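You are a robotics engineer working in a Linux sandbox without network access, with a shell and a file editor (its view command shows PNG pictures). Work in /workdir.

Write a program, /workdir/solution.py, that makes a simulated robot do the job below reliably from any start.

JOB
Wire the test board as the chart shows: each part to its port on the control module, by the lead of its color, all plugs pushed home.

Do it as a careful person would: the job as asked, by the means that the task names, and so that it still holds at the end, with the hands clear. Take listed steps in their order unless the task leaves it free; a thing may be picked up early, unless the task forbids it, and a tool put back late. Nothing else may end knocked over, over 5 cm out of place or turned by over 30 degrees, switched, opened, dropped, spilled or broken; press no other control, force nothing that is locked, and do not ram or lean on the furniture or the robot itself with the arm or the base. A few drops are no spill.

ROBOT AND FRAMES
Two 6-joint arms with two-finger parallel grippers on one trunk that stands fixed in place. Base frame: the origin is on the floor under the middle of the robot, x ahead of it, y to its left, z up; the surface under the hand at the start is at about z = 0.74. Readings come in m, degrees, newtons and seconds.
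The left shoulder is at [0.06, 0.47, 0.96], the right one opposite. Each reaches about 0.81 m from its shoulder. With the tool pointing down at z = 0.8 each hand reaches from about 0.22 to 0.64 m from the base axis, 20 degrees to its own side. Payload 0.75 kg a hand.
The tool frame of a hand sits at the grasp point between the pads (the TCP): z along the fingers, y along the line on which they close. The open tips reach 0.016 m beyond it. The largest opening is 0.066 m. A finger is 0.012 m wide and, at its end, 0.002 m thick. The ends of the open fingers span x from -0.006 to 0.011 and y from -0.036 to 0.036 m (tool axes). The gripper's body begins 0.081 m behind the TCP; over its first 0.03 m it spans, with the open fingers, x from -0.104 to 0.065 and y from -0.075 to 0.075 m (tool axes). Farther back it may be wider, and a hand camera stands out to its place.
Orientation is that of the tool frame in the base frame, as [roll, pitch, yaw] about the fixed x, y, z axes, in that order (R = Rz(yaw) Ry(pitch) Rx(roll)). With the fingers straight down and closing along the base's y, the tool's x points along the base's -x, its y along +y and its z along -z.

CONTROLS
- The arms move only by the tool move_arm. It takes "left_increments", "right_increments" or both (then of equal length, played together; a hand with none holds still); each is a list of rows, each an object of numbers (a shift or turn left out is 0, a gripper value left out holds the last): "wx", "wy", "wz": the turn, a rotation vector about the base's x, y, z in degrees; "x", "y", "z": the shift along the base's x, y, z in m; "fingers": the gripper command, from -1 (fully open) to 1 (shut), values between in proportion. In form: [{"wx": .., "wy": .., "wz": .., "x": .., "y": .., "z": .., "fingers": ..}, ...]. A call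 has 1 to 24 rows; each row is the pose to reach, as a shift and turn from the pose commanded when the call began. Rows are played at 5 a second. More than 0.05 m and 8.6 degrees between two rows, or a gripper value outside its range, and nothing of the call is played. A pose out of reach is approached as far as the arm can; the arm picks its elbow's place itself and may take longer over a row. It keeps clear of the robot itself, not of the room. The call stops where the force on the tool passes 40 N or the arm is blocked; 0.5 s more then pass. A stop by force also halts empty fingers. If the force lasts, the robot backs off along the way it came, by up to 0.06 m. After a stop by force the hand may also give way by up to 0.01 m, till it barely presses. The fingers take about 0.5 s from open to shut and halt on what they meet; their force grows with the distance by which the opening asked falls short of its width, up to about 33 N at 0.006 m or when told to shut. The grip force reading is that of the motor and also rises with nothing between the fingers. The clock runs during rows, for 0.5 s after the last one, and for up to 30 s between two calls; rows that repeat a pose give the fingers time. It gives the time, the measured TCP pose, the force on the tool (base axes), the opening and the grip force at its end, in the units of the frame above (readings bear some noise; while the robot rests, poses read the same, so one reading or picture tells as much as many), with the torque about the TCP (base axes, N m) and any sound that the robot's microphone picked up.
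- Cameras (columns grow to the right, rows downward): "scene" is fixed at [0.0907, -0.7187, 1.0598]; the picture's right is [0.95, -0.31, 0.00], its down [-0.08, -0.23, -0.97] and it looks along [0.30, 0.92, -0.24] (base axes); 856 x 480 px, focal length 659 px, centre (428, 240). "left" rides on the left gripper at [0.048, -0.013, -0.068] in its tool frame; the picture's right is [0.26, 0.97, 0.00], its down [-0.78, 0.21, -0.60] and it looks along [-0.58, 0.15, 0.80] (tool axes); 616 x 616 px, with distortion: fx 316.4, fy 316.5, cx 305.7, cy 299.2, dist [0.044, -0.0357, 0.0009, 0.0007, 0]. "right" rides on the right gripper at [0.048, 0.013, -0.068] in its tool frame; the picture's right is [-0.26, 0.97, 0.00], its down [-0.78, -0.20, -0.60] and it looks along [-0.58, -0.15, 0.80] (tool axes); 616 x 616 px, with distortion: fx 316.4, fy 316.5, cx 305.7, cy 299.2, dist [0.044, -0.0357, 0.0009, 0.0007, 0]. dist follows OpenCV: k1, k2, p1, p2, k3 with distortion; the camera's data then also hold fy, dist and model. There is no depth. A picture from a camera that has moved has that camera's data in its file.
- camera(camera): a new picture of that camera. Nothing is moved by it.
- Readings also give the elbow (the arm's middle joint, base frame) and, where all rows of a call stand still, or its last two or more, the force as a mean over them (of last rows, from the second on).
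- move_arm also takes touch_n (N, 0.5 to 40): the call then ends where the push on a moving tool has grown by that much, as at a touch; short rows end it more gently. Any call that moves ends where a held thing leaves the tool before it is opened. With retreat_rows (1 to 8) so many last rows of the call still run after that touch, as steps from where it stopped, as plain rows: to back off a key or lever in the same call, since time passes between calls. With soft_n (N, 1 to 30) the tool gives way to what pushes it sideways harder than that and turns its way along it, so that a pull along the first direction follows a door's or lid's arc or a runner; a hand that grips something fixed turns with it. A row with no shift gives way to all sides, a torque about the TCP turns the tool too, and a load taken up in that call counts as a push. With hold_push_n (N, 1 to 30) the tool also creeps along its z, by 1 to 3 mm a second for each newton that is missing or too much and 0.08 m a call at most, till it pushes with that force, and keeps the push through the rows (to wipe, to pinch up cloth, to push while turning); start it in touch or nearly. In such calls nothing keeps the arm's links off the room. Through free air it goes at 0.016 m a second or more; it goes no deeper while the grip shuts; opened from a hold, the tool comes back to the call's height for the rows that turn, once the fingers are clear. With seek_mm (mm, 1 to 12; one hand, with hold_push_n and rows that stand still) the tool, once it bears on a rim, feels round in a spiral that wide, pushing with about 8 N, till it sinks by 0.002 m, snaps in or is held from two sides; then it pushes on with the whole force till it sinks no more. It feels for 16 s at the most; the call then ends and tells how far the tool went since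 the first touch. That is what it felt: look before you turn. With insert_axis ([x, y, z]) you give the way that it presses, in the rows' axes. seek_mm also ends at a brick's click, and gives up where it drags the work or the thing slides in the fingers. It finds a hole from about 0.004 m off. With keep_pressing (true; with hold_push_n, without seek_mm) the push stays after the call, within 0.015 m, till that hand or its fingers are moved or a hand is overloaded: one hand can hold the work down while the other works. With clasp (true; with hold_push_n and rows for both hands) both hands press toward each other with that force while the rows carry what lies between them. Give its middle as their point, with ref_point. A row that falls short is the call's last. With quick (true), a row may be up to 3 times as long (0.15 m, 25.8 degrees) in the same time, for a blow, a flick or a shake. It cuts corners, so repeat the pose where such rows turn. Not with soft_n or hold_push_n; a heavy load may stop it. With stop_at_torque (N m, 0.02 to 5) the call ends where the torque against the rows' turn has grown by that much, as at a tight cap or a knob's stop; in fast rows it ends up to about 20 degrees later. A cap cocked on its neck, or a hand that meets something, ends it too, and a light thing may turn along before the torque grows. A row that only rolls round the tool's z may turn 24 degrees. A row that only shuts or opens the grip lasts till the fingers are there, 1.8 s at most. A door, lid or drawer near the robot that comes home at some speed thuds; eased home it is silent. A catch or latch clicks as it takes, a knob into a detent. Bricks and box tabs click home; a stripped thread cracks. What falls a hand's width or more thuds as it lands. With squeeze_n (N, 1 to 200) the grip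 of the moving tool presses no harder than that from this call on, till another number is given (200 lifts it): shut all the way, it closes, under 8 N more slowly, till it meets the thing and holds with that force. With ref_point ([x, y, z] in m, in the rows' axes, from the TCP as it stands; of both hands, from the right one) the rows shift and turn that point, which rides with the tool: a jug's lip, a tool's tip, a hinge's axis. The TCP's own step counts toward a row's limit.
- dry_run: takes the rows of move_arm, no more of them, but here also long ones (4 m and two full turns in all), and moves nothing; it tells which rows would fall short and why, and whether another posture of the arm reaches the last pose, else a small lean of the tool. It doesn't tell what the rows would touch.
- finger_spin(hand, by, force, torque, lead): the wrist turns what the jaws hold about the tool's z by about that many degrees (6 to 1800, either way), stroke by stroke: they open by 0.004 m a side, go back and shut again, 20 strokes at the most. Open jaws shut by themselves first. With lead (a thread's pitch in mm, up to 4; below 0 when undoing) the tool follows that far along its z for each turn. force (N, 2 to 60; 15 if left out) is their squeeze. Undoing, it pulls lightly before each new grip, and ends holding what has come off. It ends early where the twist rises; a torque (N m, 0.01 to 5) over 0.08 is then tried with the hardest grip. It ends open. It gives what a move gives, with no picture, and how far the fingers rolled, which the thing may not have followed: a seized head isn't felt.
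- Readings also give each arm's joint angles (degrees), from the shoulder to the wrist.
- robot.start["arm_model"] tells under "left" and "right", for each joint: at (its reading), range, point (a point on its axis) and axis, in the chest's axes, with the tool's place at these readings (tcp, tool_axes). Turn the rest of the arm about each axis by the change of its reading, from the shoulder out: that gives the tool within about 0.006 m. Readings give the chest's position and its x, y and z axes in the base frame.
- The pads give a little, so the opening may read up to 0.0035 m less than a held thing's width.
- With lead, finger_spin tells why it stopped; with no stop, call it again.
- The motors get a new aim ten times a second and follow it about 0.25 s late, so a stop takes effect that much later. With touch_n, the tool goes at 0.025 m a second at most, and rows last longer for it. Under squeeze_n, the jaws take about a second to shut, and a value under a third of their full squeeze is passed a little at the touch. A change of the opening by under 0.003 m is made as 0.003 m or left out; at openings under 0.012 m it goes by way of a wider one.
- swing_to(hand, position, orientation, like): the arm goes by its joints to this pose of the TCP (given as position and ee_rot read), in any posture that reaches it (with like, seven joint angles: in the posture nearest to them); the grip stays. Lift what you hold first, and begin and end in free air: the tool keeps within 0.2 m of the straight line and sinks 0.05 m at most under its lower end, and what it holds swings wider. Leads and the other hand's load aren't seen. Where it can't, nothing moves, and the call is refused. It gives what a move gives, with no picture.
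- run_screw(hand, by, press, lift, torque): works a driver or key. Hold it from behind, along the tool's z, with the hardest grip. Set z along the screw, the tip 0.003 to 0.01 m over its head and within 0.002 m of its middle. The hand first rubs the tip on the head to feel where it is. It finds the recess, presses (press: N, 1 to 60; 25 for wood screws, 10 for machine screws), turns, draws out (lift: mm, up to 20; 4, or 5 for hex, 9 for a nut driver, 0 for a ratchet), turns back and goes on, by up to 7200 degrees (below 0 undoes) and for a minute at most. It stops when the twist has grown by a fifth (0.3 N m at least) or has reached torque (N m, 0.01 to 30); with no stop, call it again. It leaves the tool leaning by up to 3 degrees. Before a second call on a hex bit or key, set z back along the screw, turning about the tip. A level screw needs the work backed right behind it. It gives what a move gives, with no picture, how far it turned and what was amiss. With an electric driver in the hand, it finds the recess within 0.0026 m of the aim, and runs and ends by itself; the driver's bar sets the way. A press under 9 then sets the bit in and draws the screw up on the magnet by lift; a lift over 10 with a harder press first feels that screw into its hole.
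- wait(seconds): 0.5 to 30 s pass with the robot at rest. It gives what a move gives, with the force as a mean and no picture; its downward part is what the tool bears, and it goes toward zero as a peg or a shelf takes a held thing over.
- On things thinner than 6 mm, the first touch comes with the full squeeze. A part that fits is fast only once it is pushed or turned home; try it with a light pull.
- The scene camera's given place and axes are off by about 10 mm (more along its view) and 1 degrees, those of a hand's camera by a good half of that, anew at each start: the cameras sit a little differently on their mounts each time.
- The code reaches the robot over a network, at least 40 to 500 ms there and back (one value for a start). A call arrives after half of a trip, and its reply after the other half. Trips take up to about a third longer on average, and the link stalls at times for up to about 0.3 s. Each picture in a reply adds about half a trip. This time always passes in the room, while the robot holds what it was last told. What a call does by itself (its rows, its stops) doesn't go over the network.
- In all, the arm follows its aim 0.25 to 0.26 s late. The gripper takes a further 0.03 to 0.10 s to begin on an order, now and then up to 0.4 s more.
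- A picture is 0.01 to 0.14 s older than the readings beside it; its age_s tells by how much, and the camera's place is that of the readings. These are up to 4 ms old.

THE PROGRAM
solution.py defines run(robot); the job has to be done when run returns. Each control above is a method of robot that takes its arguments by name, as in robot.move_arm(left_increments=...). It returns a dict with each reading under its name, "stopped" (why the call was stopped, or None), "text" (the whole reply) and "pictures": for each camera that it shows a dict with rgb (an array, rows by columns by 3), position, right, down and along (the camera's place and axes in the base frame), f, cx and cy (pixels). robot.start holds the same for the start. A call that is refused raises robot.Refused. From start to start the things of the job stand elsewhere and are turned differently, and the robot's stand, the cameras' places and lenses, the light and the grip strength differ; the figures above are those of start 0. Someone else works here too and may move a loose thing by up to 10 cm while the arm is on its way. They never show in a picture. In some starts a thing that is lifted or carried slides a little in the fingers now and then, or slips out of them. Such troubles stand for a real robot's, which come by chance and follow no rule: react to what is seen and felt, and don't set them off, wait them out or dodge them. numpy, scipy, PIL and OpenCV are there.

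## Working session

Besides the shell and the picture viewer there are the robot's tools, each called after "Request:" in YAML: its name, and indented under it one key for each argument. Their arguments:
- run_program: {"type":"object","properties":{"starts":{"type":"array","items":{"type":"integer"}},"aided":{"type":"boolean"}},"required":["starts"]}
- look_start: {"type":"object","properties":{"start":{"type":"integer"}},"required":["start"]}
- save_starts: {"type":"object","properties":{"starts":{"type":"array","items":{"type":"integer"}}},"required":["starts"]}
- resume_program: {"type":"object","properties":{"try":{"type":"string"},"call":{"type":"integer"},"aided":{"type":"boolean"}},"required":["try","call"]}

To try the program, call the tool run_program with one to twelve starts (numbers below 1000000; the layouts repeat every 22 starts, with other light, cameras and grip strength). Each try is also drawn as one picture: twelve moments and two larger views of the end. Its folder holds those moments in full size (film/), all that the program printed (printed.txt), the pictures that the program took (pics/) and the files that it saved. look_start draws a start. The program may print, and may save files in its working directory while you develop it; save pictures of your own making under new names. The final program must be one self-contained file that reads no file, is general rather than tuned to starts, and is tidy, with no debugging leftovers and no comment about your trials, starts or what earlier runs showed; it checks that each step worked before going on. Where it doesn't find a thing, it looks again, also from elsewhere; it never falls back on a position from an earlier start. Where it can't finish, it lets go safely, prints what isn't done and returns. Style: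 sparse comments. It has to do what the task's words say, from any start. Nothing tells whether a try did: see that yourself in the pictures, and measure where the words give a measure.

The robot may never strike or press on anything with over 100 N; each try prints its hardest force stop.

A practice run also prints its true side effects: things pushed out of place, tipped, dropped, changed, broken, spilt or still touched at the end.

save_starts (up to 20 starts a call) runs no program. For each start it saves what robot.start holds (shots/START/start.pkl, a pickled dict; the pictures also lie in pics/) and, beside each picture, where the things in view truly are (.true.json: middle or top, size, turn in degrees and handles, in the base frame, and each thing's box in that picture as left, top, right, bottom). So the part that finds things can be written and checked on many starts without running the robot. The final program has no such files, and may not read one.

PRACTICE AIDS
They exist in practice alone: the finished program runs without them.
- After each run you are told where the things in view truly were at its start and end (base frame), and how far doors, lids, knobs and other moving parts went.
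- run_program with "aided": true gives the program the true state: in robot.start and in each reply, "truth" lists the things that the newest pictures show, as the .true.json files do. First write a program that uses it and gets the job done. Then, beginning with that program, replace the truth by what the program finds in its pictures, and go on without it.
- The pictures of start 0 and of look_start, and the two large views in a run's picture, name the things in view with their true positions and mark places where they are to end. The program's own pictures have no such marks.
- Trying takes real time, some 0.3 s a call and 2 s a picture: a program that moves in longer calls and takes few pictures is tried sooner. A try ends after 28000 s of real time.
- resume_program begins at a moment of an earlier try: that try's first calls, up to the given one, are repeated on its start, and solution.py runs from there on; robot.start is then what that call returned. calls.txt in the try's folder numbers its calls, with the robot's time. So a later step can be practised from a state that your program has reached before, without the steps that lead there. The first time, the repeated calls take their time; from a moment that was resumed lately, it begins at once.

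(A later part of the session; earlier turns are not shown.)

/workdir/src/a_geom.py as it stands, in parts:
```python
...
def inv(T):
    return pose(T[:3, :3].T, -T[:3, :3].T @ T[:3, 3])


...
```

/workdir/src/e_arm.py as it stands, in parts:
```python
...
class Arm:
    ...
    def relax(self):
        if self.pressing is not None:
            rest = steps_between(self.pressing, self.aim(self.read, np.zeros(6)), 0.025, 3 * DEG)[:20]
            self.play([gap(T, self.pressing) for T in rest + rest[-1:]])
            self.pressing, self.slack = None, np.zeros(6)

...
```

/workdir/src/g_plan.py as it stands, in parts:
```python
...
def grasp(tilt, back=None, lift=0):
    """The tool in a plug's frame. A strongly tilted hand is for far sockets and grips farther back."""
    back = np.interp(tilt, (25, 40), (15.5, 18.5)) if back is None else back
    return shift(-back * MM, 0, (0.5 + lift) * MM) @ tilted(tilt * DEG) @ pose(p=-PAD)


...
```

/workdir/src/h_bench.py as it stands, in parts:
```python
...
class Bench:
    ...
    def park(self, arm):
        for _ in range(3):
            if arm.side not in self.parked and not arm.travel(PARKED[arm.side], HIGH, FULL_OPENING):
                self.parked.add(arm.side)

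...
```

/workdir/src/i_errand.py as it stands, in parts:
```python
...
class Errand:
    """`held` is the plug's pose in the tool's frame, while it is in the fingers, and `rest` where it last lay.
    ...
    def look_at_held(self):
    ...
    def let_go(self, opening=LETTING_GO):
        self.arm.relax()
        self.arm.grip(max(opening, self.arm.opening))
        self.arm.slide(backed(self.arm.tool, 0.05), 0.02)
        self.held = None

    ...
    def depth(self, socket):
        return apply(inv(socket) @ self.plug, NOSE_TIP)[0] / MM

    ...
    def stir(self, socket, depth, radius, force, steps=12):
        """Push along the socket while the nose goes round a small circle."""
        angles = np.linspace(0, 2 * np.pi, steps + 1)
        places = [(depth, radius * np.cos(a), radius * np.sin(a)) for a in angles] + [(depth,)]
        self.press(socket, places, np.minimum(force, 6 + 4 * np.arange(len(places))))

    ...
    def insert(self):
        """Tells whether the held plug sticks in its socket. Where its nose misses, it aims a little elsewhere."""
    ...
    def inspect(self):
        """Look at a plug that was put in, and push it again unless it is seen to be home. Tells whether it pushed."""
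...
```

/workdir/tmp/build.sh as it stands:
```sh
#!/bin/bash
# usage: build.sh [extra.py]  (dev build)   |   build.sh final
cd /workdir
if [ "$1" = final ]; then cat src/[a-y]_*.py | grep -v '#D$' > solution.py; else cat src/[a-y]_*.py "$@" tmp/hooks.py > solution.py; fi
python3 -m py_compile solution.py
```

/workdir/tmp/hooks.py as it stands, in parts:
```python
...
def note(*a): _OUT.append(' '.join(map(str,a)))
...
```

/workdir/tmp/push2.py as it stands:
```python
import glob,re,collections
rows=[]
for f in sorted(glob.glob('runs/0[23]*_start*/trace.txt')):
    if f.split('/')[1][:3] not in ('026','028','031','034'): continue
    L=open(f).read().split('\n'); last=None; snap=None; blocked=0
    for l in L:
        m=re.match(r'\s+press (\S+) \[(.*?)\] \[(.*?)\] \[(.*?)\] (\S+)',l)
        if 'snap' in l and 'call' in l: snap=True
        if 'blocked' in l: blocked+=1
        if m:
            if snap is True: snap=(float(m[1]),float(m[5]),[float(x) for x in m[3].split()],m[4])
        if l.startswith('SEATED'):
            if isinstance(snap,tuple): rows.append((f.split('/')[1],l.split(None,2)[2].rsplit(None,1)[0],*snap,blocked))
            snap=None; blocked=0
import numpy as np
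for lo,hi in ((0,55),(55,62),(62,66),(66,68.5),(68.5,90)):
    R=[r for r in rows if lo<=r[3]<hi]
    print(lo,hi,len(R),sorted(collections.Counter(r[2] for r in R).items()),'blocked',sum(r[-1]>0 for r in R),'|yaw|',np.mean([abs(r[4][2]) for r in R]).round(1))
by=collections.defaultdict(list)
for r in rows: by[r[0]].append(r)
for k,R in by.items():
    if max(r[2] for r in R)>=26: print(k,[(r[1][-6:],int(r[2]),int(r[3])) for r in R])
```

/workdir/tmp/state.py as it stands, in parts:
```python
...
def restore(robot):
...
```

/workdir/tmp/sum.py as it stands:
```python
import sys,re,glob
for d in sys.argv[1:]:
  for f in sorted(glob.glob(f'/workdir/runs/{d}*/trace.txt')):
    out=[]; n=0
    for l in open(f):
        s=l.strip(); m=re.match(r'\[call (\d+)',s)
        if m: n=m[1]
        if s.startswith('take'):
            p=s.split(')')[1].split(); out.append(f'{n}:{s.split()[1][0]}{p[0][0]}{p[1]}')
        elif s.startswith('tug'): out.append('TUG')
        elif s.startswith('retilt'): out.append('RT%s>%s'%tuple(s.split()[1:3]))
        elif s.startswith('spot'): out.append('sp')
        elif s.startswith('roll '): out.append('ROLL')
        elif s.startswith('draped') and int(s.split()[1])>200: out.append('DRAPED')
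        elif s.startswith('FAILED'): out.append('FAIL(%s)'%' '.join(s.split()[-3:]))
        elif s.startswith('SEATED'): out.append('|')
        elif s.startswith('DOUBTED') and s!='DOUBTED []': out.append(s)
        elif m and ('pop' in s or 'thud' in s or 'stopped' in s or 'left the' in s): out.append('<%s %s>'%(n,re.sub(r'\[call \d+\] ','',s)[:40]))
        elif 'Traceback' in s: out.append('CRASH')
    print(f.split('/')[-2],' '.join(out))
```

```bash
cd /workdir && cat > tmp/t4.py <<'E'
def run(robot):
    b=restore(robot); e=Errand(b,'yellow','port 5'); e.arm=b.arms['right']
    e.held=inv(grasp(40)); e.look_at_held(); e.look_at_held()
    def weak(socket):
        e.stir(socket, min(10.5, e.depth(socket) + 1), 0.6, 9, 6); e.arm.relax(); e.clicked|=e.arm.snapped
        return e.arm.snapped
    e.push_home=weak
    for _ in range(2):
        try:
            r=e.insert(); note('insert',r,e.clicked); break
        except Failed as why: note('failed',why)
    else:
        del e.push_home; note('insert',e.insert(),e.clicked)
    e.__dict__.pop('push_home',None)
    e.let_go()
    b.seated['port 5']='yellow'
    for _ in range(4):
        if not e.inspect(): break
    print(e.home,e.pushes,e.clicked)
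    b.park(e.arm)
E
tmp/build.sh tmp/state.py tmp/t4.py
```

```text
(no output)
```

Request:
resume_program:
  try: "035_start150"
  call: 376

```text
start 150: the program ran to its end; ended at 877 s after 49 calls; force stops 0; side effects: none; picture: runs/040_start150/film.png
truly, at the start (base frame, m): yellow lead middle [0.405, 0.149, 0.743]; yellow plug middle [0.405, 0.356, 0.748], turned -2.0 degrees; yellow plug middle [0.397, -0.057, 0.748], turned 173.0 degrees; red lead middle [0.349, 0.112, 0.743]; red plug middle [0.348, 0.318, 0.748], turned 0.0 degrees; red plug middle [0.349, -0.094, 0.748], turned -180.0 degrees; white lead middle [0.386, 0.008, 0.743]; white plug middle [0.389, 0.214, 0.748], turned 0.0 degrees; white plug middle [0.381, -0.198, 0.748], turned 179.0 degrees; blue lead middle [0.426, 0.09, 0.743]; blue plug middle [0.421, 0.296, 0.748], turned 3.0 degrees; blue plug middle [0.433, -0.116, 0.748], turned -175.0 degrees; green lead middle [0.464, 0.019, 0.743]; green plug middle [0.457, 0.225, 0.748], turned 2.0 degrees; green plug middle [0.47, -0.187, 0.748], turned -178.0 degrees
truly, at the end (base frame, m): yellow lead middle [0.432, -0.051, 0.76]; yellow plug middle [0.541, -0.01, 0.78], turned -90.0 degrees; yellow plug middle [0.54, -0.076, 0.78], turned -87.0 degrees; red lead middle [0.444, 0.187, 0.764]; red plug middle [0.541, 0.295, 0.78], turned -89.0 degrees; red plug middle [0.541, 0.071, 0.78], turned -92.0 degrees; white lead middle [0.452, -0.097, 0.759]; white plug middle [0.541, 0.031, 0.78], turned -91.0 degrees; white plug middle [0.541, -0.205, 0.78], turned -90.0 degrees; blue lead middle [0.432, 0.179, 0.759]; blue plug middle [0.541, 0.215, 0.78], turned -91.0 degrees; blue plug middle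 [0.541, 0.15, 0.78], turned -89.0 degrees; green lead middle [0.456, -0.02, 0.755]; green plug middle [0.54, 0.111, 0.78], turned -92.0 degrees; green plug middle [0.54, -0.139, 0.779], turned -91.0 degrees; thumb nut middle [0.56, 0.541, 0.864], turned -90.0 degrees
True 0 True
```

```bash
cd /workdir && cat runs/040_start150/trace.txt | cut -c1-200
```

```text
      [call 1 pic 0 right]
  in hand 0.94 [(74, 80), (21, 21)] [ 0.2 -1.1 -0.8  1.  -0.3  1. ]
      [call 2 pic 1 right]
  in hand 0.98 [(78, 80), (21, 21)] [ 0.1 -0.1 -0.6  0.3 -0.3 -0.1]
      [call 4 pic 2 right]
  in hand 1.0 [(80, 80), (21, 21)] [-0.   0.6 -0.1 -0.1 -0.1 -0.2]
  board (171, 0.84, (20, 30)) plug [ -0.5   1.2  -0.5 -40.6   2.5  -5.8]
  pad [-19.6   0.1   0.1] ease 6.5
      [call 6 pic 3 right]
  in hand 1.0 [(80, 80), (21, 21)] [ 0.  -0.5 -0.1 -0.1 -0.   0.2]
  board (179, 0.9, (12, 13)) plug [  0.1  -0.7   0.1 -26.   -1.7  -1.3]
  pad [-19.6   0.1  -0. ] ease 6.4
      [call 8 pic 4 right]
  in hand 1.0 [(80, 80), (21, 21)] [-0.  -0.  -0.   0.1  0.  -0. ]
  board (146, 0.85, (0, 0)) plug [  0.2  -0.    0.1 -20.6   0.2   1.9]
   press 5 [ 4.  -0.4  1. ] [-0.3 -0.  -0.1] [-4.8, 0.0, 0.4] 71.0
   press 6 [5.2 0.1 0.6] [-0.3 -0.4 -0.1] [4.2, 12.7, -2.7] 71.2
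   press 11 [8.  0.7 0.4] [-0.2 -0.4 -0.1] [-2.0, 11.3, -3.5] 71.8
   press 9 [8.  0.7 0.3] [-0.  -0.3 -0.2] [-6.3, 4.4, -3.3] 71.8
      [call 16 pic 5 right]
  in hand 0.65 [(53, 80), (13, 21)] [-0.3  2.7  0.4 -0.1 -0.  -0.8]
  board (174, 0.88, (15, 16)) plug [ -0.9   2.6   0.1 -22.8   0.3  -3.9]
failed the plug did not go home
      [call 18 pic 6 right]
  in hand 0.64 [(50, 80), (15, 21)] [-0.2  0.3  0.5 -0.2  0.2 -0.1]
  board (176, 0.85, (0, 0)) plug [  0.1   0.3   0.7 -38.5   2.7   4.1]
  pad [-19.4   0.3  -0.1] ease 6.6
      [call 20 pic 7 right]
  in hand 0.77 [(57, 80), (21, 21)] [ 0.  -0.1  0.3 -1.4  0.1  0.6]
  board (171, 0.9, (0, 0)) plug [  0.2   0.2   0.1 -27.2  -1.1   1.4]
  pad [-18.    0.2  -0.7] ease 6.2
      [call 22 pic 8 right]
  in hand 0.72 [(57, 80), (16, 21)] [-0.  -0.9  0.4  1.4  0.2 -0.1]
  board (166, 0.88, (0, 0)) plug [ -0.1  -1.    0.2 -18.7  -0.1   0.3]
   press 5 [ 2.9 -0.3 -0.3] [-0.2 -0.1 -0.1] [-7.5, -6.2, 0.2] 71.1
   press 6 [ 4.6  0.1 -0.6] [ 0.1 -0.5  0. ] [3.7, 11.4, -3.8] 71.2
   press 11 [ 7.   0.4 -1.1] [-0.2 -0.4 -0. ] [-3.2, 10.9, -2.1] 71.9
   press 9 [ 7.1  0.5 -0.9] [ 0.1 -0.1 -0.2] [-7.3, 3.9, -4.9] 71.9
      [call 30 pic 9 right]
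  in hand 0.85 [(70, 80), (16, 21)] [-0.  -0.6  0.5  0.2  0.2  0.1]
  board (174, 0.88, (13, 14)) plug [  0.1  -0.9   0.2 -21.4   1.7  -3.3]
failed the plug did not go home
      [call 32 pic 10 right]
  in hand 0.82 [(61, 79), (21, 21)] [ 0.1 -0.1  0.2 -0.1  0.1  0.1]
  board (173, 0.87, (11, 12)) plug [  0.    0.2   0.1 -38.7  -0.1   2.6]
  pad [-19.4   0.2  -0.2] ease 5.6
      [call 34 pic 11 right]
  in hand 1.0 [(79, 79), (21, 21)] [ 0.1 -0.   0.2  0.4  0.1 -0.2]
  board (172, 0.85, (10, 10)) plug [  0.1   0.1   0.1 -24.3  -1.8   0. ]
  pad [-19.8   0.2  -0. ] ease 5.5
      [call 36 pic 12 right]
  in hand 0.98 [(77, 79), (21, 21)] [ 0.1 -0.   0.1  0.1  0.  -0. ]
  board (166, 0.87, (0, 0)) plug [  0.1   0.2   0.1 -20.5   1.    0.1]
   press 5 [ 4.   0.2 -0.2] [ 0.1 -0.1  0.1] [-3.2, 2.3, 1.5] 71.7
   press 6 [ 4.7 -0.  -0.2] [-0.  -0.4  0.6] [5.0, 12.2, -5.1] 71.5
   press 11 [ 7.5  1.1 -0.7] [-0.2 -0.2  0.4] [-10.2, -0.1, -4.7] 72.6
   press 16 [10.3  1.4 -0.9] [-0.6 -0.4  1. ] [-11.0, 2.6, -9.8] 72.9
      [call 42] heard: snap
   press 22 [12.8  1.6 -0.9] [ 0.  -0.6  0.6] [-8.7, 14.5, -5.7] 73.1
   press 18 [12.6  1.4 -0.6] [-0.2 -0.7  0.7] [-5.7, 11.7, -9.1] 73.1
insert True True
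      [call 48 pic 13 right]
  check port 5 (1.0, 102, array([ 0. ,  0.5, -0. ,  0.7,  0. ,  0. ]))
```

```bash
cd /workdir && cp -r src old/src_041 && tmp/build.sh
```

```text
(no output)
```

Request:
run_program:
  starts: [160,162,169,172,173,174,144,145,161,163,164,165]

```text
start 160: the program ran to its end; ended at 709 s after 385 calls; force stops 0; side effects: none; picture: runs/041_start160/film.png
truly, at the start (base frame, m): yellow lead middle [0.286, 0.003, 0.743]; yellow plug middle [0.27, 0.209, 0.748], turned 4.0 degrees; yellow plug middle [0.302, -0.202, 0.748], turned -176.0 degrees; red lead middle [0.382, 0.154, 0.743]; red plug middle [0.412, 0.358, 0.748], turned -8.0 degrees; red plug middle [0.353, -0.049, 0.748], turned 172.0 degrees; white lead middle [0.386, 0.03, 0.743]; white plug middle [0.408, 0.236, 0.748], turned -8.0 degrees; white plug middle [0.373, -0.175, 0.748], turned 177.0 degrees; blue lead middle [0.427, 0.06, 0.743]; blue plug middle [0.427, 0.266, 0.748], turned 0.0 degrees; blue plug middle [0.427, -0.146, 0.748], turned -180.0 degrees; green lead middle [0.474, 0.019, 0.743]; green plug middle [0.472, 0.225, 0.748], turned 0.0 degrees; green plug middle [0.475, -0.186, 0.748], turned -180.0 degrees; thumb nut middle [0.56, 0.541, 0.864], turned -90.0 degrees
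truly, at the end (base frame, m): yellow lead middle [0.432, -0.049, 0.76]; yellow plug middle [0.541, -0.01, 0.78], turned -90.0 degrees; yellow plug middle [0.54, -0.075, 0.78], turned -89.0 degrees; red lead middle [0.446, 0.185, 0.76]; red plug middle [0.541, 0.295, 0.78], turned -89.0 degrees; red plug middle [0.541, 0.07, 0.78], turned -90.0 degrees; white lead middle [0.448, -0.087, 0.759]; white plug middle [0.541, 0.031, 0.78], turned -91.0 degrees; white plug middle [0.541, -0.205, 0.78], turned -90.0 degrees; blue lead middle [0.432, 0.174, 0.76]; blue plug middle [0.541, 0.215, 0.78], turned -90.0 degrees; blue plug middle [0.541, 0.15, 0.78], turned -89.0 degrees; green lead middle [0.453, -0.019, 0.758]; green plug middle [0.541, 0.11, 0.78], turned -90.0 degrees; green plug middle [0.54, -0.139, 0.78], turned -92.0 degrees; thumb nut middle [0.56, 0.541, 0.864], turned -90.0 degrees
All ten plugs are home.

start 162: the program ran to its end; ended at 626 s after 351 calls; force stops 0; side effects: none; picture: runs/041_start162/film.png
truly, at the start (base frame, m): yellow lead middle [0.277, 0.068, 0.743]; yellow plug middle [0.262, 0.274, 0.748], turned 4.0 degrees; yellow plug middle [0.292, -0.137, 0.748], turned -176.0 degrees; red lead middle [0.404, 0.159, 0.743]; red plug middle [0.412, 0.364, 0.748], turned -2.0 degrees; red plug middle [0.396, -0.047, 0.748], turned 178.0 degrees; white lead middle [0.361, 0.021, 0.743]; white plug middle [0.37, 0.226, 0.748], turned -2.0 degrees; white plug middle [0.352, -0.185, 0.748], turned 178.0 degrees; blue lead middle [0.492, 0.1, 0.743]; blue plug middle [0.494, 0.306, 0.748], turned 0.0 degrees; blue plug middle [0.491, -0.106, 0.748], turned 180.0 degrees; green lead middle [0.462, -0.001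, 0.743]; green plug middle [0.458, 0.205, 0.748], turned 1.0 degrees; green plug middle [0.467, -0.207, 0.748], turned -179.0 degrees; scaled impeller middle [0.545, 0.45, 0.752], turned -70.0 degrees
truly, at the end (base frame, m): yellow lead middle [0.432, -0.05, 0.761]; yellow plug middle [0.541, -0.01, 0.78], turned -89.0 degrees; yellow plug middle [0.541, -0.075, 0.78], turned -90.0 degrees; red lead middle [0.445, 0.185, 0.764]; red plug middle [0.541, 0.295, 0.78], turned -89.0 degrees; red plug middle [0.541, 0.07, 0.78], turned -90.0 degrees; white lead middle [0.447, -0.091, 0.761]; white plug middle [0.541, 0.03, 0.78], turned -89.0 degrees; white plug middle [0.541, -0.205, 0.78], turned -90.0 degrees; blue lead middle [0.443, 0.155, 0.76]; blue plug middle [0.541, 0.215, 0.78], turned -90.0 degrees; blue plug middle [0.541, 0.15, 0.78], turned -89.0 degrees; green lead middle [0.454, -0.006, 0.762]; green plug middle [0.541, 0.11, 0.78], turned -91.0 degrees; green plug middle [0.541, -0.14, 0.78], turned -91.0 degrees; thumb nut middle [0.56, 0.541, 0.864], turned -90.0 degrees
All ten plugs are home.

start 169: the program ran to its end; ended at 725 s after 369 calls; force stops 0; side effects: none; picture: runs/041_start169/film.png
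truly, at the start (base frame, m): yellow lead middle [0.305, 0.001, 0.743]; yellow plug middle [0.292, 0.206, 0.748], turned 6.0 degrees; yellow plug middle [0.338, -0.199, 0.748], turned -158.0 degrees; red lead middle [0.329, 0.081, 0.743]; red plug middle [0.322, 0.287, 0.748], turned 2.0 degrees; red plug middle [0.342, -0.124, 0.748], turned -174.0 degrees; white lead middle [0.433, 0.14, 0.744]; white plug middle [0.48, 0.34, 0.748], turned -11.0 degrees; white plug middle [0.369, -0.056, 0.748], turned 158.0 degrees; blue lead middle [0.394, -0.018, 0.743]; blue plug middle [0.36, 0.186, 0.748], turned 9.0 degrees; blue plug middle [0.427, -0.221, 0.748], turned -171.0 degrees; green lead middle [0.456, 0.009, 0.744]; green plug middle [0.424, 0.212, 0.748], turned 8.0 degrees; green plug middle [0.477, -0.196, 0.748], turned -177.0 degrees
truly, at the end (base frame, m): yellow lead middle [0.432, -0.049, 0.761]; yellow plug middle [0.541, -0.01, 0.78], turned -90.0 degrees; yellow plug middle [0.541, -0.075, 0.78], turned -90.0 degrees; red lead middle [0.444, 0.185, 0.765]; red plug middle [0.541, 0.295, 0.78], turned -90.0 degrees; red plug middle [0.541, 0.07, 0.78], turned -90.0 degrees; white lead middle [0.448, -0.09, 0.76]; white plug middle [0.541, 0.03, 0.78], turned -91.0 degrees; white plug middle [0.541, -0.205, 0.78], turned -90.0 degrees; blue lead middle [0.434, 0.174, 0.759]; blue plug middle [0.541, 0.215, 0.78], turned -91.0 degrees; blue plug middle [0.541, 0.15, 0.78], turned -89.0 degrees; green lead middle [0.452, -0.018, 0.758]; green plug middle [0.541, 0.11, 0.779], turned -89.0 degrees; green plug middle [0.541, -0.14, 0.78], turned -91.0 degrees; thumb nut middle [0.56, 0.541, 0.864], turned -90.0 degrees
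All ten plugs are home.

start 172: the program ran to its end; ended at 670 s after 363 calls; force stops 0; side effects: none; picture: runs/041_start172/film.png
truly, at the start (base frame, m): yellow lead middle [0.405, 0.149, 0.743]; yellow plug middle [0.405, 0.355, 0.748], turned -2.0 degrees; yellow plug middle [0.397, -0.057, 0.748], turned 173.0 degrees; red lead middle [0.349, 0.112, 0.743]; red plug middle [0.348, 0.318, 0.748], turned 0.0 degrees; red plug middle [0.349, -0.094, 0.748], turned -180.0 degrees; white lead middle [0.386, 0.008, 0.743]; white plug middle [0.389, 0.214, 0.748], turned 0.0 degrees; white plug middle [0.381, -0.198, 0.748], turned 179.0 degrees; blue lead middle [0.426, 0.09, 0.743]; blue plug middle [0.421, 0.296, 0.748], turned 3.0 degrees; blue plug middle [0.433, -0.116, 0.748], turned -175.0 degrees; green lead middle [0.464, 0.019, 0.743]; green plug middle [0.457, 0.225, 0.748], turned 2.0 degrees; green plug middle [0.47, -0.187, 0.748], turned -178.0 degrees; thumb nut middle [0.56, 0.541, 0.864], turned -90.0 degrees
truly, at the end (base frame, m): yellow lead middle [0.432, -0.051, 0.761]; yellow plug middle [0.541, -0.01, 0.78], turned -90.0 degrees; yellow plug middle [0.541, -0.076, 0.78], turned -88.0 degrees; red lead middle [0.444, 0.186, 0.764]; red plug middle [0.541, 0.295, 0.78], turned -89.0 degrees; red plug middle [0.541, 0.07, 0.78], turned -91.0 degrees; white lead middle [0.448, -0.09, 0.76]; white plug middle [0.541, 0.03, 0.78], turned -89.0 degrees; white plug middle [0.541, -0.205, 0.78], turned -90.0 degrees; blue lead middle [0.448, 0.155, 0.757]; blue plug middle [0.541, 0.215, 0.78], turned -90.0 degrees; blue plug middle [0.541, 0.15, 0.78], turned -88.0 degrees; green lead middle [0.456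, -0.008, 0.756]; green plug middle [0.541, 0.11, 0.78], turned -92.0 degrees; green plug middle [0.54, -0.139, 0.78], turned -93.0 degrees; thumb nut middle [0.56, 0.541, 0.864], turned -90.0 degrees
All ten plugs are home.

start 173: the program ran to its end; ended at 728 s after 367 calls; force stops 0; side effects: none; picture: runs/041_start173/film.png
truly, at the start (base frame, m): yellow lead middle [0.317, 0.012, 0.743]; yellow plug middle [0.289, 0.216, 0.748], turned 8.0 degrees; yellow plug middle [0.345, -0.192, 0.748], turned -172.0 degrees; red lead middle [0.372, -0.034, 0.743]; red plug middle [0.339, 0.169, 0.748], turned 9.0 degrees; red plug middle [0.404, -0.238, 0.748], turned -171.0 degrees; white lead middle [0.378, 0.108, 0.744]; white plug middle [0.387, 0.314, 0.748], turned -3.0 degrees; white plug middle [0.362, -0.098, 0.748], turned 173.0 degrees; blue lead middle [0.429, 0.125, 0.743]; blue plug middle [0.423, 0.331, 0.748], turned 2.0 degrees; blue plug middle [0.435, -0.081, 0.748], turned -178.0 degrees; green lead middle [0.482, 0.03, 0.743]; green plug middle [0.487, 0.236, 0.748], turned -2.0 degrees; green plug middle [0.476, -0.176, 0.748], turned 178.0 degrees
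truly, at the end (base frame, m): yellow lead middle [0.432, -0.05, 0.761]; yellow plug middle [0.541, -0.01, 0.78], turned -89.0 degrees; yellow plug middle [0.54, -0.075, 0.78], turned -89.0 degrees; red lead middle [0.444, 0.185, 0.764]; red plug middle [0.54, 0.295, 0.78], turned -89.0 degrees; red plug middle [0.541, 0.07, 0.78], turned -90.0 degrees; white lead middle [0.447, -0.09, 0.761]; white plug middle [0.54, 0.03, 0.78], turned -89.0 degrees; white plug middle [0.541, -0.205, 0.78], turned -91.0 degrees; blue lead middle [0.442, 0.156, 0.76]; blue plug middle [0.541, 0.215, 0.78], turned -90.0 degrees; blue plug middle [0.541, 0.15, 0.78], turned -89.0 degrees; green lead middle [0.455, -0.003, 0.763]; green plug middle [0.541, 0.11, 0.78], turned -91.0 degrees; green plug middle [0.541, -0.14, 0.78], turned -92.0 degrees; thumb nut middle [0.56, 0.541, 0.864], turned -90.0 degrees
All ten plugs are home.

start 174: the program ran to its end; ended at 623 s after 344 calls; force stops 0; side effects: none; picture: runs/041_start174/film.png
truly, at the start (base frame, m): yellow lead middle [0.301, 0.044, 0.743]; yellow plug middle [0.303, 0.25, 0.748], turned -1.0 degrees; yellow plug middle [0.298, -0.162, 0.748], turned 179.0 degrees; red lead middle [0.324, 0.101, 0.743]; red plug middle [0.317, 0.307, 0.748], turned 2.0 degrees; red plug middle [0.32, -0.104, 0.748], turned 176.0 degrees; white lead middle [0.353, -0.025, 0.743]; white plug middle [0.361, 0.181, 0.748], turned -4.0 degrees; white plug middle [0.335, -0.23, 0.748], turned 171.0 degrees; blue lead middle [0.411, -0.016, 0.743]; blue plug middle [0.41, 0.19, 0.748], turned 0.0 degrees; blue plug middle [0.412, -0.222, 0.748], turned -180.0 degrees; green lead middle [0.48, 0.156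, 0.743]; green plug middle [0.475, 0.362, 0.748], turned 1.0 degrees; green plug middle [0.485, -0.05, 0.748], turned -179.0 degrees; scaled impeller middle [0.545, 0.45, 0.752], turned -70.0 degrees
truly, at the end (base frame, m): yellow lead middle [0.432, -0.049, 0.761]; yellow plug middle [0.541, -0.01, 0.78], turned -90.0 degrees; yellow plug middle [0.541, -0.075, 0.78], turned -89.0 degrees; red lead middle [0.444, 0.185, 0.766]; red plug middle [0.541, 0.295, 0.78], turned -89.0 degrees; red plug middle [0.541, 0.07, 0.78], turned -90.0 degrees; white lead middle [0.448, -0.089, 0.76]; white plug middle [0.541, 0.03, 0.78], turned -90.0 degrees; blue lead middle [0.433, 0.182, 0.76]; blue plug middle [0.541, 0.215, 0.78], turned -91.0 degrees; blue plug middle [0.54, 0.15, 0.78], turned -89.0 degrees; green lead middle [0.452, -0.017, 0.759]; green plug middle [0.541, 0.11, 0.78], turned -90.0 degrees; green plug middle [0.541, -0.14, 0.78], turned -91.0 degrees; thumb nut middle [0.56, 0.541, 0.864], turned -90.0 degrees; pump housing middle [0.546, 0.595, 0.851], turned -90.0 degrees
All ten plugs are home.

start 144: the program ran to its end; ended at 615 s after 350 calls; force stops 0; side effects: none; picture: runs/041_start144/film.png
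truly, at the start (base frame, m): yellow lead middle [0.312, 0.194, 0.743]; yellow plug middle [0.315, 0.401, 0.748], turned -3.0 degrees; yellow plug middle [0.314, -0.012, 0.748], turned 180.0 degrees; red lead middle [0.332, 0.061, 0.743]; red plug middle [0.332, 0.267, 0.748], turned -1.0 degrees; red plug middle [0.334, -0.145, 0.748], turned -180.0 degrees; white lead middle [0.388, 0.106, 0.743]; white plug middle [0.389, 0.312, 0.748], turned 0.0 degrees; white plug middle [0.387, -0.1, 0.748], turned 180.0 degrees; blue lead middle [0.445, 0.174, 0.743]; blue plug middle [0.457, 0.379, 0.748], turned -3.0 degrees; blue plug middle [0.429, -0.032, 0.748], turned 174.0 degrees; green lead middle [0.462, 0.096, 0.743]; green plug middle [0.477, 0.302, 0.748], turned -5.0 degrees; green plug middle [0.437, -0.108, 0.748], turned 167.0 degrees; scaled impeller middle [0.545, 0.5, 0.752], turned -70.0 degrees
truly, at the end (base frame, m): yellow lead middle [0.431, 0.002, 0.76]; yellow plug middle [0.541, 0.04, 0.78], turned -91.0 degrees; yellow plug middle [0.54, -0.025, 0.78], turned -90.0 degrees; red lead middle [0.444, 0.235, 0.765]; red plug middle [0.541, 0.345, 0.78], turned -89.0 degrees; red plug middle [0.541, 0.12, 0.78], turned -90.0 degrees; white lead middle [0.448, -0.039, 0.759]; white plug middle [0.541, 0.08, 0.78], turned -90.0 degrees; white plug middle [0.541, -0.155, 0.78], turned -91.0 degrees; blue lead middle [0.432, 0.232, 0.76]; blue plug middle [0.541, 0.265, 0.78], turned -91.0 degrees; blue plug middle [0.541, 0.2, 0.78], turned -89.0 degrees; green lead middle [0.496, 0.072, 0.79]; green plug middle [0.54, 0.159, 0.78], turned -88.0 degrees; green plug middle [0.54, -0.089, 0.78], turned -93.0 degrees; thumb nut middle [0.56, 0.591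, 0.864], turned -90.0 degrees
All ten plugs are home.

start 145: the program ran to its end; ended at 934 s after 435 calls; force stops 1, the hardest at 40 N; side effects: none; picture: runs/041_start145/film.png
truly, at the start (base frame, m): yellow lead middle [0.298, -0.086, 0.743]; yellow plug middle [0.312, 0.117, 0.748], turned 6.0 degrees; yellow plug middle [0.265, -0.288, 0.748], turned 175.0 degrees; red lead middle [0.252, -0.016, 0.744]; red plug middle [0.219, 0.188, 0.748], turned 10.0 degrees; red plug middle [0.292, -0.218, 0.748], turned -166.0 degrees; white lead middle [0.295, 0.056, 0.744]; white plug middle [0.278, 0.261, 0.748], turned 4.0 degrees; white plug middle [0.308, -0.15, 0.748], turned 180.0 degrees; blue lead middle [0.352, 0.021, 0.743]; blue plug middle [0.324, 0.225, 0.748], turned 8.0 degrees; blue plug middle [0.373, -0.184, 0.748], turned -176.0 degrees; green lead middle [0.406, -0.065, 0.743]; green plug middle [0.433, 0.139, 0.748], turned -7.0 degrees; green plug middle [0.379, -0.269, 0.748], turned 171.0 degrees; thumb nut middle [0.51, 0.491, 0.864], turned -90.0 degrees
truly, at the end (base frame, m): yellow lead middle [0.382, -0.099, 0.761]; yellow plug middle [0.491, -0.06, 0.78], turned -90.0 degrees; yellow plug middle [0.491, -0.125, 0.78], turned -90.0 degrees; red lead middle [0.449, 0.154, 0.777]; red plug middle [0.491, 0.245, 0.78], turned -90.0 degrees; red plug middle [0.491, 0.02, 0.78], turned -90.0 degrees; white lead middle [0.398, -0.14, 0.76]; white plug middle [0.491, -0.02, 0.78], turned -90.0 degrees; white plug middle [0.491, -0.255, 0.78], turned -90.0 degrees; blue lead middle [0.389, 0.112, 0.755]; blue plug middle [0.491, 0.165, 0.78], turned -92.0 degrees; blue plug middle [0.49, 0.099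, 0.78], turned -87.0 degrees; green lead middle [0.402, -0.068, 0.759]; green plug middle [0.491, 0.06, 0.78], turned -89.0 degrees; green plug middle [0.491, -0.19, 0.78], turned -90.0 degrees; thumb nut middle [0.51, 0.491, 0.864], turned -90.0 degrees
Another go is needed at red to heater: the fingers did not close on the right thing.
All ten plugs are home.

start 161: the program ran to its end; ended at 718 s after 364 calls; force stops 1, the hardest at 40 N; side effects: none; picture: runs/041_start161/film.png
truly, at the start (base frame, m): yellow lead middle [0.34, 0.228, 0.743]; yellow plug middle [0.37, 0.431, 0.748], turned -7.0 degrees; yellow plug middle [0.305, 0.024, 0.748], turned 172.0 degrees; red lead middle [0.339, 0.067, 0.744]; red plug middle [0.292, 0.267, 0.748], turned 12.0 degrees; red plug middle [0.353, -0.134, 0.748], turned 171.0 degrees; white lead middle [0.371, 0.123, 0.745]; white plug middle [0.376, 0.322, 0.748], turned 14.0 degrees; white plug middle [0.323, -0.075, 0.748], turned 169.0 degrees; blue lead middle [0.415, 0.166, 0.743]; blue plug middle [0.43, 0.372, 0.748], turned -4.0 degrees; blue plug middle [0.4, -0.039, 0.748], turned 176.0 degrees; green lead middle [0.46, 0.077, 0.743]; green plug middle [0.466, 0.283, 0.748], turned -2.0 degrees; green plug middle [0.454, -0.129, 0.748], turned 178.0 degrees; scaled impeller middle [0.545, 0.55, 0.752], turned -70.0 degrees
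truly, at the end (base frame, m): yellow lead middle [0.431, 0.052, 0.761]; yellow plug middle [0.541, 0.09, 0.78], turned -90.0 degrees; yellow plug middle [0.54, 0.025, 0.78], turned -89.0 degrees; red lead middle [0.443, 0.285, 0.766]; red plug middle [0.541, 0.17, 0.78], turned -91.0 degrees; white lead middle [0.448, 0.01, 0.76]; white plug middle [0.541, 0.13, 0.78], turned -90.0 degrees; white plug middle [0.541, -0.105, 0.78], turned -91.0 degrees; blue lead middle [0.432, 0.282, 0.76]; blue plug middle [0.541, 0.25, 0.78], turned -90.0 degrees; green lead middle [0.452, 0.082, 0.759]; green plug middle [0.541, 0.21, 0.78], turned -89.0 degrees; green plug middle [0.541, -0.04, 0.78], turned -91.0 degrees; thumb nut middle [0.56, 0.641, 0.864], turned -90.0 degrees; pump housing middle [0.546, 0.695, 0.851], turned -90.0 degrees
All ten plugs are home.

start 163: the program ran to its end; ended at 746 s after 411 calls; force stops 0; side effects: none; picture: runs/041_start163/film.png
truly, at the start (base frame, m): yellow lead middle [0.248, 0.178, 0.744]; yellow plug middle [0.245, 0.384, 0.748], turned 0.0 degrees; yellow plug middle [0.245, -0.028, 0.748], turned 177.0 degrees; red lead middle [0.251, 0.103, 0.743]; red plug middle [0.283, 0.307, 0.748], turned -9.0 degrees; red plug middle [0.221, -0.101, 0.748], turned 174.0 degrees; white lead middle [0.357, 0.214, 0.743]; white plug middle [0.359, 0.42, 0.748], turned -1.0 degrees; white plug middle [0.354, 0.008, 0.748], turned 179.0 degrees; blue lead middle [0.374, 0.066, 0.743]; blue plug middle [0.388, 0.272, 0.748], turned -4.0 degrees; blue plug middle [0.361, -0.14, 0.748], turned 176.0 degrees; green lead middle [0.426, 0.177, 0.743]; green plug middle [0.437, 0.383, 0.748], turned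 -3.0 degrees; green plug middle [0.416, -0.029, 0.748], turned 177.0 degrees; thumb nut middle [0.51, 0.641, 0.864], turned -90.0 degrees
truly, at the end (base frame, m): yellow lead middle [0.396, 0.087, 0.761]; yellow plug middle [0.491, 0.09, 0.78], turned -90.0 degrees; yellow plug middle [0.491, 0.025, 0.78], turned -90.0 degrees; red lead middle [0.407, 0.258, 0.768]; red plug middle [0.491, 0.394, 0.78], turned -87.0 degrees; red plug middle [0.491, 0.17, 0.78], turned -89.0 degrees; white lead middle [0.398, 0.011, 0.759]; white plug middle [0.491, 0.13, 0.78], turned -90.0 degrees; white plug middle [0.491, -0.105, 0.78], turned -91.0 degrees; blue lead middle [0.381, 0.279, 0.76]; blue plug middle [0.491, 0.315, 0.78], turned -92.0 degrees; blue plug middle [0.491, 0.25, 0.78], turned -89.0 degrees; green lead middle [0.402, 0.079, 0.758]; green plug middle [0.491, 0.21, 0.78], turned -90.0 degrees; green plug middle [0.491, -0.04, 0.78], turned -90.0 degrees; thumb nut middle [0.51, 0.641, 0.864], turned -90.0 degrees
Another go is needed at red to port 3: the fingers did not close on the right thing.
Another go is needed at yellow to door switch: the fingers did not close on the right thing.
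All ten plugs are home.

start 164: the program ran to its end; ended at 993 s after 437 calls; force stops 1, the hardest at 51 N; side effects: none; picture: runs/041_start164/film.png
truly, at the start (base frame, m): yellow lead middle [0.289, 0.075, 0.744]; yellow plug middle [0.248, 0.275, 0.748], turned 17.0 degrees; yellow plug middle [0.354, -0.116, 0.748], turned -151.0 degrees; red lead middle [0.259, -0.036, 0.743]; red plug middle [0.267, 0.17, 0.748], turned -5.0 degrees; red plug middle [0.251, -0.241, 0.748], turned 178.0 degrees; white lead middle [0.321, -0.015, 0.743]; white plug middle [0.306, 0.188, 0.748], turned 11.0 degrees; white plug middle [0.319, -0.22, 0.748], turned -177.0 degrees; blue lead middle [0.353, 0.051, 0.743]; blue plug middle [0.308, 0.252, 0.748], turned 18.0 degrees; blue plug middle [0.394, -0.151, 0.748], turned -168.0 degrees; green lead middle [0.42, -0.061, 0.743]; green plug middle [0.411, 0.145, 0.748], turned 2.0 degrees; green plug middle [0.429, -0.267, 0.748], turned -178.0 degrees; thumb nut middle [0.51, 0.491, 0.864], turned -90.0 degrees
truly, at the end (base frame, m): yellow lead middle [0.382, -0.1, 0.762]; yellow plug middle [0.491, -0.06, 0.78], turned -89.0 degrees; yellow plug middle [0.491, -0.125, 0.78], turned -89.0 degrees; red lead middle [0.395, 0.137, 0.766]; red plug middle [0.491, 0.245, 0.78], turned -90.0 degrees; red plug middle [0.491, 0.02, 0.78], turned -90.0 degrees; white lead middle [0.398, -0.143, 0.76]; white plug middle [0.491, -0.02, 0.78], turned -89.0 degrees; white plug middle [0.491, -0.255, 0.78], turned -92.0 degrees; blue lead middle [0.411, 0.088, 0.762]; blue plug middle [0.491, 0.165, 0.78], turned -90.0 degrees; blue plug middle [0.491, 0.1, 0.78], turned -89.0 degrees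; green lead middle [0.419, -0.072, 0.766]; green plug middle [0.49, 0.059, 0.78], turned -88.0 degrees; green plug middle [0.49, -0.19, 0.78], turned -89.0 degrees; thumb nut middle [0.51, 0.491, 0.864], turned -90.0 degrees
Another go is needed at yellow to door switch: the plug slipped out.
All ten plugs are home.

start 165: the program ran to its end; ended at 711 s after 373 calls; force stops 0; side effects: none; picture: runs/041_start165/film.png
truly, at the start (base frame, m): yellow lead middle [0.248, 0.047, 0.743]; yellow plug middle [0.234, 0.252, 0.748], turned 4.0 degrees; yellow plug middle [0.261, -0.159, 0.748], turned -176.0 degrees; red lead middle [0.305, 0.201, 0.743]; red plug middle [0.316, 0.407, 0.748], turned -3.0 degrees; red plug middle [0.294, -0.005, 0.748], turned 177.0 degrees; white lead middle [0.326, 0.059, 0.743]; white plug middle [0.339, 0.264, 0.748], turned -4.0 degrees; white plug middle [0.312, -0.147, 0.748], turned 176.0 degrees; blue lead middle [0.381, 0.165, 0.743]; blue plug middle [0.379, 0.371, 0.748], turned 1.0 degrees; blue plug middle [0.383, -0.041, 0.748], turned -179.0 degrees; green lead middle [0.427, 0.184, 0.743]; green plug middle [0.42, 0.39, 0.748], turned 2.0 degrees; green plug middle [0.435, -0.022, 0.748], turned -178.0 degrees; scaled impeller middle [0.495, 0.5, 0.752], turned -70.0 degrees
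truly, at the end (base frame, m): yellow lead middle [0.382, 0.001, 0.76]; yellow plug middle [0.491, 0.04, 0.78], turned -90.0 degrees; yellow plug middle [0.491, -0.025, 0.78], turned -90.0 degrees; red lead middle [0.395, 0.235, 0.763]; red plug middle [0.491, 0.345, 0.78], turned -89.0 degrees; red plug middle [0.491, 0.12, 0.78], turned -90.0 degrees; white lead middle [0.397, -0.042, 0.761]; white plug middle [0.491, 0.08, 0.78], turned -89.0 degrees; white plug middle [0.491, -0.155, 0.78], turned -91.0 degrees; blue lead middle [0.393, 0.205, 0.76]; blue plug middle [0.49, 0.265, 0.78], turned -90.0 degrees; blue plug middle [0.491, 0.2, 0.78], turned -89.0 degrees; green lead middle [0.404, 0.045, 0.761]; green plug middle [0.491, 0.16, 0.78], turned -91.0 degrees; green plug middle [0.491, -0.09, 0.78], turned -91.0 degrees; thumb nut middle [0.51, 0.591, 0.864], turned -90.0 degrees
All ten plugs are home.
```

```bash
cd /workdir && python3 tmp/sum.py 041 | cut -c1-220; for s in 174 161; do echo == $s; grep -E "check|DOUBT" runs/041_start$s/trace.txt | cut -c1-120; done; for s in 145 161 164; do echo == $s; grep -n -B6 -A4 "stopped.*force\|stopped.*40" runs/041_start$s/trace.txt | cut -c1-190; done
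```

```text
041_start144 42:gr15 | 68:gl20 | 93:bl20 | 118:bl20 DRAPED DRAPED | 167:wr20 | 194:wl20 | 219:rl20 | 244:rl20 | 271:yr5 sp RT4>40 | 306:yl30 |
041_start145 50:gr20 | 76:gl20 | 102:bl20 | 147:bl40 | 173:wr20 | 202:wr20 sp RT41>20 | 243:rN{} TUG 254:rN{} TUG <260 stopped in row 1 (left hand): the force > FAIL(the right thing) 265:rN{} TUG 276:rN{} TUG 289:rl20 | 
041_start160 48:gr20 | 74:gl20 | 99:bl20 | 125:bl40 | 154:wr20 | 181:wl30 sp RT31>30 sp RT27>30 sp 220:wl30 | 244:rl20 | 269:rl20 | 295:yr20 | 320:yl10 sp 336:yr40 <358 heard: snap | stopped in row 9 (right ha> |
041_start161 48:gr20 | 74:gl20 | 101:bl20 | 127:bl20 <152 stopped in row 6 (left hand): the force > | 160:wr10 | 185:wl15 | 210:rl20 | 238:rl20 | 263:yl40 | 289:yl20 | DOUBTED ['port 1']
041_start162 48:gr20 | 74:gl20 | 98:bl20 | 125:bl40 | 151:wr20 | 178:wl30 | 203:rl20 | 229:rl20 | 256:yr20 | 289:yl20 sp 304:yr35 |
041_start163 46:gr0 sp RT-1>20 | 83:gl20 | 108:bl20 | 133:bl20 sp RT17>20 | 168:wr5 | 198:wl20 | 223:rl20 | 248:rl20 FAIL(the right thing) 259:rl40 TUG 274:rl40 DRAPED DRAPED DRAPED | 316:yl20 FAIL(the right thing) 327:y
041_start164 50:gr20 | 77:gl20 | 102:bl20 | 129:bl40 TUG 143:bl35 sp RT21>20 | 182:wr20 | 209:wr20 sp RT20>20 | 246:rl-20 | 272:rl20 | 306:yr20 sp <357 stopped in row 10 (right hand): the forc> FAIL(plug slipped out) 361
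041_start165 48:gr0 | 74:gl20 | 99:bl20 | 126:bl20 TUG 139:bl20 | 165:wr20 | 191:wl20 sp RT16>20 | 228:rl20 | 252:rl20 | 279:yN{} TUG 291:yr20 | 317:yN{} TUG 328:yl20 |
041_start169 42:gr20 | 68:gl20 | 94:bl20 | 120:bl35 | 147:wr15 | 175:wl30 sp RT32>35 | 210:rl20 | 236:rl20 | 280:yr20 | 306:yl20 sp 322:yr35 |
041_start172 42:gr20 | 68:gl20 | 93:bl20 sp RT18>20 | 130:bl20 TUG 146:bl35 | 173:wr20 | 199:wl30 | 224:rl20 | 249:rl20 | 274:yr15 | 301:yl20 sp 316:yr35 |
041_start173 42:gr20 | 67:gl20 | 92:bl20 | 118:bl30 TUG 133:bl25 | 160:wr20 | 186:wl30 | 211:rl20 | 240:rl15 sp RT10>20 | 279:yr20 | 305:yl20 sp 320:yr35 |
041_start174 42:gr-10 sp RT-10>20 | 77:gl20 | 102:bl20 | 128:bl30 | 154:wr20 | 180:wl30 | 205:rl20 | 230:rl20 | 256:yr20 | 282:yl20 sp 297:yr35 |
== 174
  checkpoint 40
  checkpoint 74
  checkpoint 100
  checkpoint 125
  checkpoint 151
  checkpoint 177
  checkpoint 203
  checkpoint 228
  checkpoint 253
  checkpoint 279
  checkpoint 295
  checkpoint 321
  check heater (0.97, 99, array([ 0.6,  0.6,  0.5,  0.8,  0. , -0.4]))
  check inlet valve (0.64, 65, array([ 0.2,  1.8, -1.5, -0.3, -0.2, -0.2]))
  check port 1 (0.97, 99, array([-0.2,  0.4,  1. , -0.3,  0. , -0.2]))
  check port 2 (0.91, 93, array([ 0.3, -0.5, -0. ,  0.1,  0.1, -0.3]))
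  check port 3 (1.0, 102, array([-0.1, -0.2, -0.2,  0.5,  0.1, -0.3]))
  check port 4 (0.91, 92, array([-0.3, -0. , -0.1,  0.2,  0.2,  0.1]))
  check port 5 (0.95, 96, array([0.6, 1.7, 0.4, 0.8, 0.1, 0.1]))
  check door switch (0.98, 100, array([-0.2, -0. ,  0.5,  0.6, -0.1, -0.3]))
  check wash motor (0.96, 98, array([-0.2,  1. , -0.6,  0.8,  0.3, -0.4]))
  check sensor (0.76, 78, array([-0. ,  2. , -1.7,  0.4,  0.2, -0.1]))
DOUBTED []
== 161
  checkpoint 45
  checkpoint 71
  checkpoint 99
  checkpoint 125
  check port 1 (0.93, 95, array([-0.2,  3.2, -1.3, -0.9,  0.2, -0.2]))
  checkpoint 157
  checkpoint 182
  checkpoint 208
  checkpoint 236
  checkpoint 261
  checkpoint 287
  checkpoint 312
  check heater (0.98, 100, array([-0.3,  1.1,  1. ,  0.1, -0.2, -0.2]))
  check inlet valve (0.67, 68, array([ 0.3,  1.7, -0.7, -0.6,  0.6, -0.2]))
  check port 1 (0.99, 101, array([-0.2,  0.9,  0.7, -1.3, -0.1, -0.2]))
  check port 2 (1.0, 102, array([-0.1,  1.5,  0.7,  0.4,  0. , -0.2]))
  check port 3 (0.96, 98, array([ 0.1, -0. , -0.7,  0.2,  0.3, -0.2]))
  check port 4 (0.91, 93, array([-0.7,  1.8, -0. ,  0.2,  0.1, -0. ]))
  check port 5 (0.96, 98, array([ 0.1,  1.2, -0.4,  0.7,  0.3, -0.2]))
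  check door switch (1.0, 101, array([-0.1, -0.2,  0.5, -0.2,  0.1, -0. ]))
  check wash motor (1.0, 102, array([-0.1,  0.7, -0.6,  0.9,  0. , -0.3]))
  check sensor (0.88, 90, array([ 0.1,  0.9, -0.3,  0.5,  0. , -0.1]))
DOUBTED ['port 1']
  checkpoint 341
  check heater (0.97, 99, array([-0.6,  1.3,  0.9,  0.1, -0.3, -0.2]))
  check inlet valve (0.73, 74, array([ 0.4,  1.9, -1.8, -0.7, -0. , -0.2]))
  check port 1 (0.94, 96, array([-0.3,  1.2,  0.1,  0.2,  0.2, -0.2]))
  check port 2 (1.0, 102, array([ 0.1,  1.3,  0.7,  0.5,  0.1, -0.3]))
  check port 3 (0.98, 100, array([-0.1, -0.1, -0.8,  0.3,  0.2, -0.2]))
  check port 4 (0.93, 95, array([-0.5,  1.5,  0.1,  0.3,  0.2, -0.1]))
  check port 5 (0.98, 100, array([ 0.2,  1.3, -0.3,  0.8,  0.3, -0.3]))
  check door switch (0.99, 100, array([-0.1, -0.2,  0.6, -0.1,  0.1, -0.1]))
  check wash motor (1.0, 102, array([ 0.1,  0.7, -0.6,  1. ,  0.1, -0.3]))
  check sensor (0.81, 83, array([ 0.3,  0.8, -0. ,  0.6,  0.2, -0.1]))
DOUBTED []
== 145
300- take red (268 201 743 | r0 p-0 h132) None {} for heater
301- tug red (268 201 743 | r0 p-0 h132) left [292. 175. 734.] yaw -50 tilt 0 opening 0.016 [37.6 13.7  0. ]
302-      [call 256 pic 63 left]
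303-  cable 4.1 4.0
304-   miss [-0.8  3.5  1.8] [-3.1, 3.6, 13.1]
305-   miss [-0.6  3.2  1.7] [-12.5, 16.5, 24.2]
306:      [call 260] stopped in row 1 (left hand): the force on the tool passed its limit at 40 N (the readings are from after the stop); the commanded pose is now the mea
307-  grip 0.0089
308-FAILED red heater the fingers did not close on the right thing
309-  checkpoint 263
310-      [call 265 pic 64 left]
== 161
176-   press 11 [ 7.3 -0.8  0.4] [ 0.5 -0.1 -0.7] [-19.0, 2.9, 1.5] 48.6
177-   press 16 [ 8.8 -1.1 -0.2] [ 0.5  0.  -0.3] [-26.5, 5.0, 2.3] 49.0
178-   press 22 [ 9.  -1.4 -0.5] [ 0.5  0.2 -0.2] [-33.6, 4.0, 1.9] 49.1
179-   press 26 [10.5 -1.6 -0.2] [ 0.4 -0.3 -0.4] [-32.1, 4.2, -1.3] 49.1
180-   press 28 [11.  -1.7 -0.3] [ 0.4 -0.2 -0.5] [-32.3, 3.5, -0.5] 49.2
181-   press 31 [11.7 -1.8 -0.4] [ 0.4 -0.5 -0.6] [-35.4, 2.6, -3.2] 49.3
182:      [call 152] stopped in row 6 (left hand): the force on the tool passed its limit at 40 N (the readings are from after the stop); the commanded pose is now the mea
183-      [call 153 pic 39 left]
184-  in hand 0.85 [(47, 59), (21, 21)] [ 0.   6.6 -0.1  1.9  0.  -3.3]
185-  board (159, 0.86, (0, 0)) plug [ 0.   4.4 -1.1 -0.1  0.3 -0.1]
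186-SEATED blue port 1 303 UNCLICKED
== 164
417-   press 6 [-3.8  5.  -2.9] [0.2 0.2 0. ] [-1.3, 7.4, -3.9] 55.5
418-   press 6 [-3.5  6.8 -3.1] [ 0.2 -0.   0. ] [-4.8, 3.8, -4.3] 55.7
419-      [call 356 pic 88 right]
420-  in hand 0.32 [(22, 67), (3, 11)] [ -0.1 -54.1   0.   -1.3   0.1  24.4]
421-  board (87, 0.81, (21, 29)) plug [  0.1  -0.4  -0.2 -20.4   1.9  -5. ]
422-  spot (384 -270 744 | r0 p0 h-20) 0
423:      [call 357] stopped in row 10 (right hand): the force on the tool passed its limit at 51 N (the readings are from after the stop); the commanded pose is now the m
424-FAILED yellow door switch the plug slipped out
425-  checkpoint 359
426-      [call 361 pic 89 right]
427- look right [ 379. -159.] -10
```

```bash
cd /workdir && sed -i "s/('026','028','031','034')/('041',)/; s/runs\/0\[23\]/runs\/0[234]/" tmp/push2.py && python3 tmp/push2.py; grep -c UNCLICKED runs/041_*/trace.txt; grep -h "reach" runs/041_*/trace.txt | cut -c1-200 | head
```

```text
0 55 51 [(11.0, 1), (16.0, 33), (22.0, 16), (28.0, 1)] blocked 0 |yaw| 0.3
55 62 23 [(16.0, 16), (22.0, 7)] blocked 0 |yaw| 0.4
62 66 9 [(11.0, 1), (16.0, 7), (22.0, 1)] blocked 0 |yaw| 0.4
66 68.5 11 [(11.0, 1), (16.0, 10)] blocked 0 |yaw| 0.3
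68.5 90 25 [(11.0, 1), (16.0, 21), (22.0, 3)] blocked 1 |yaw| 0.4
041_start161 [(' motor', 16, 73), ('port 2', 22, 52), (' valve', 22, 45), ('sensor', 11, 66), ('port 4', 16, 61), ('heater', 28, 42), ('port 3', 16, 56), ('switch', 16, 71), ('port 5', 16, 66)]
runs/041_start144/trace.txt:0
runs/041_start145/trace.txt:0
runs/041_start160/trace.txt:0
runs/041_start161/trace.txt:1
runs/041_start162/trace.txt:0
runs/041_start163/trace.txt:0
runs/041_start164/trace.txt:0
runs/041_start165/trace.txt:0
runs/041_start169/trace.txt:0
runs/041_start172/trace.txt:0
runs/041_start173/trace.txt:0
runs/041_start174/trace.txt:0
```

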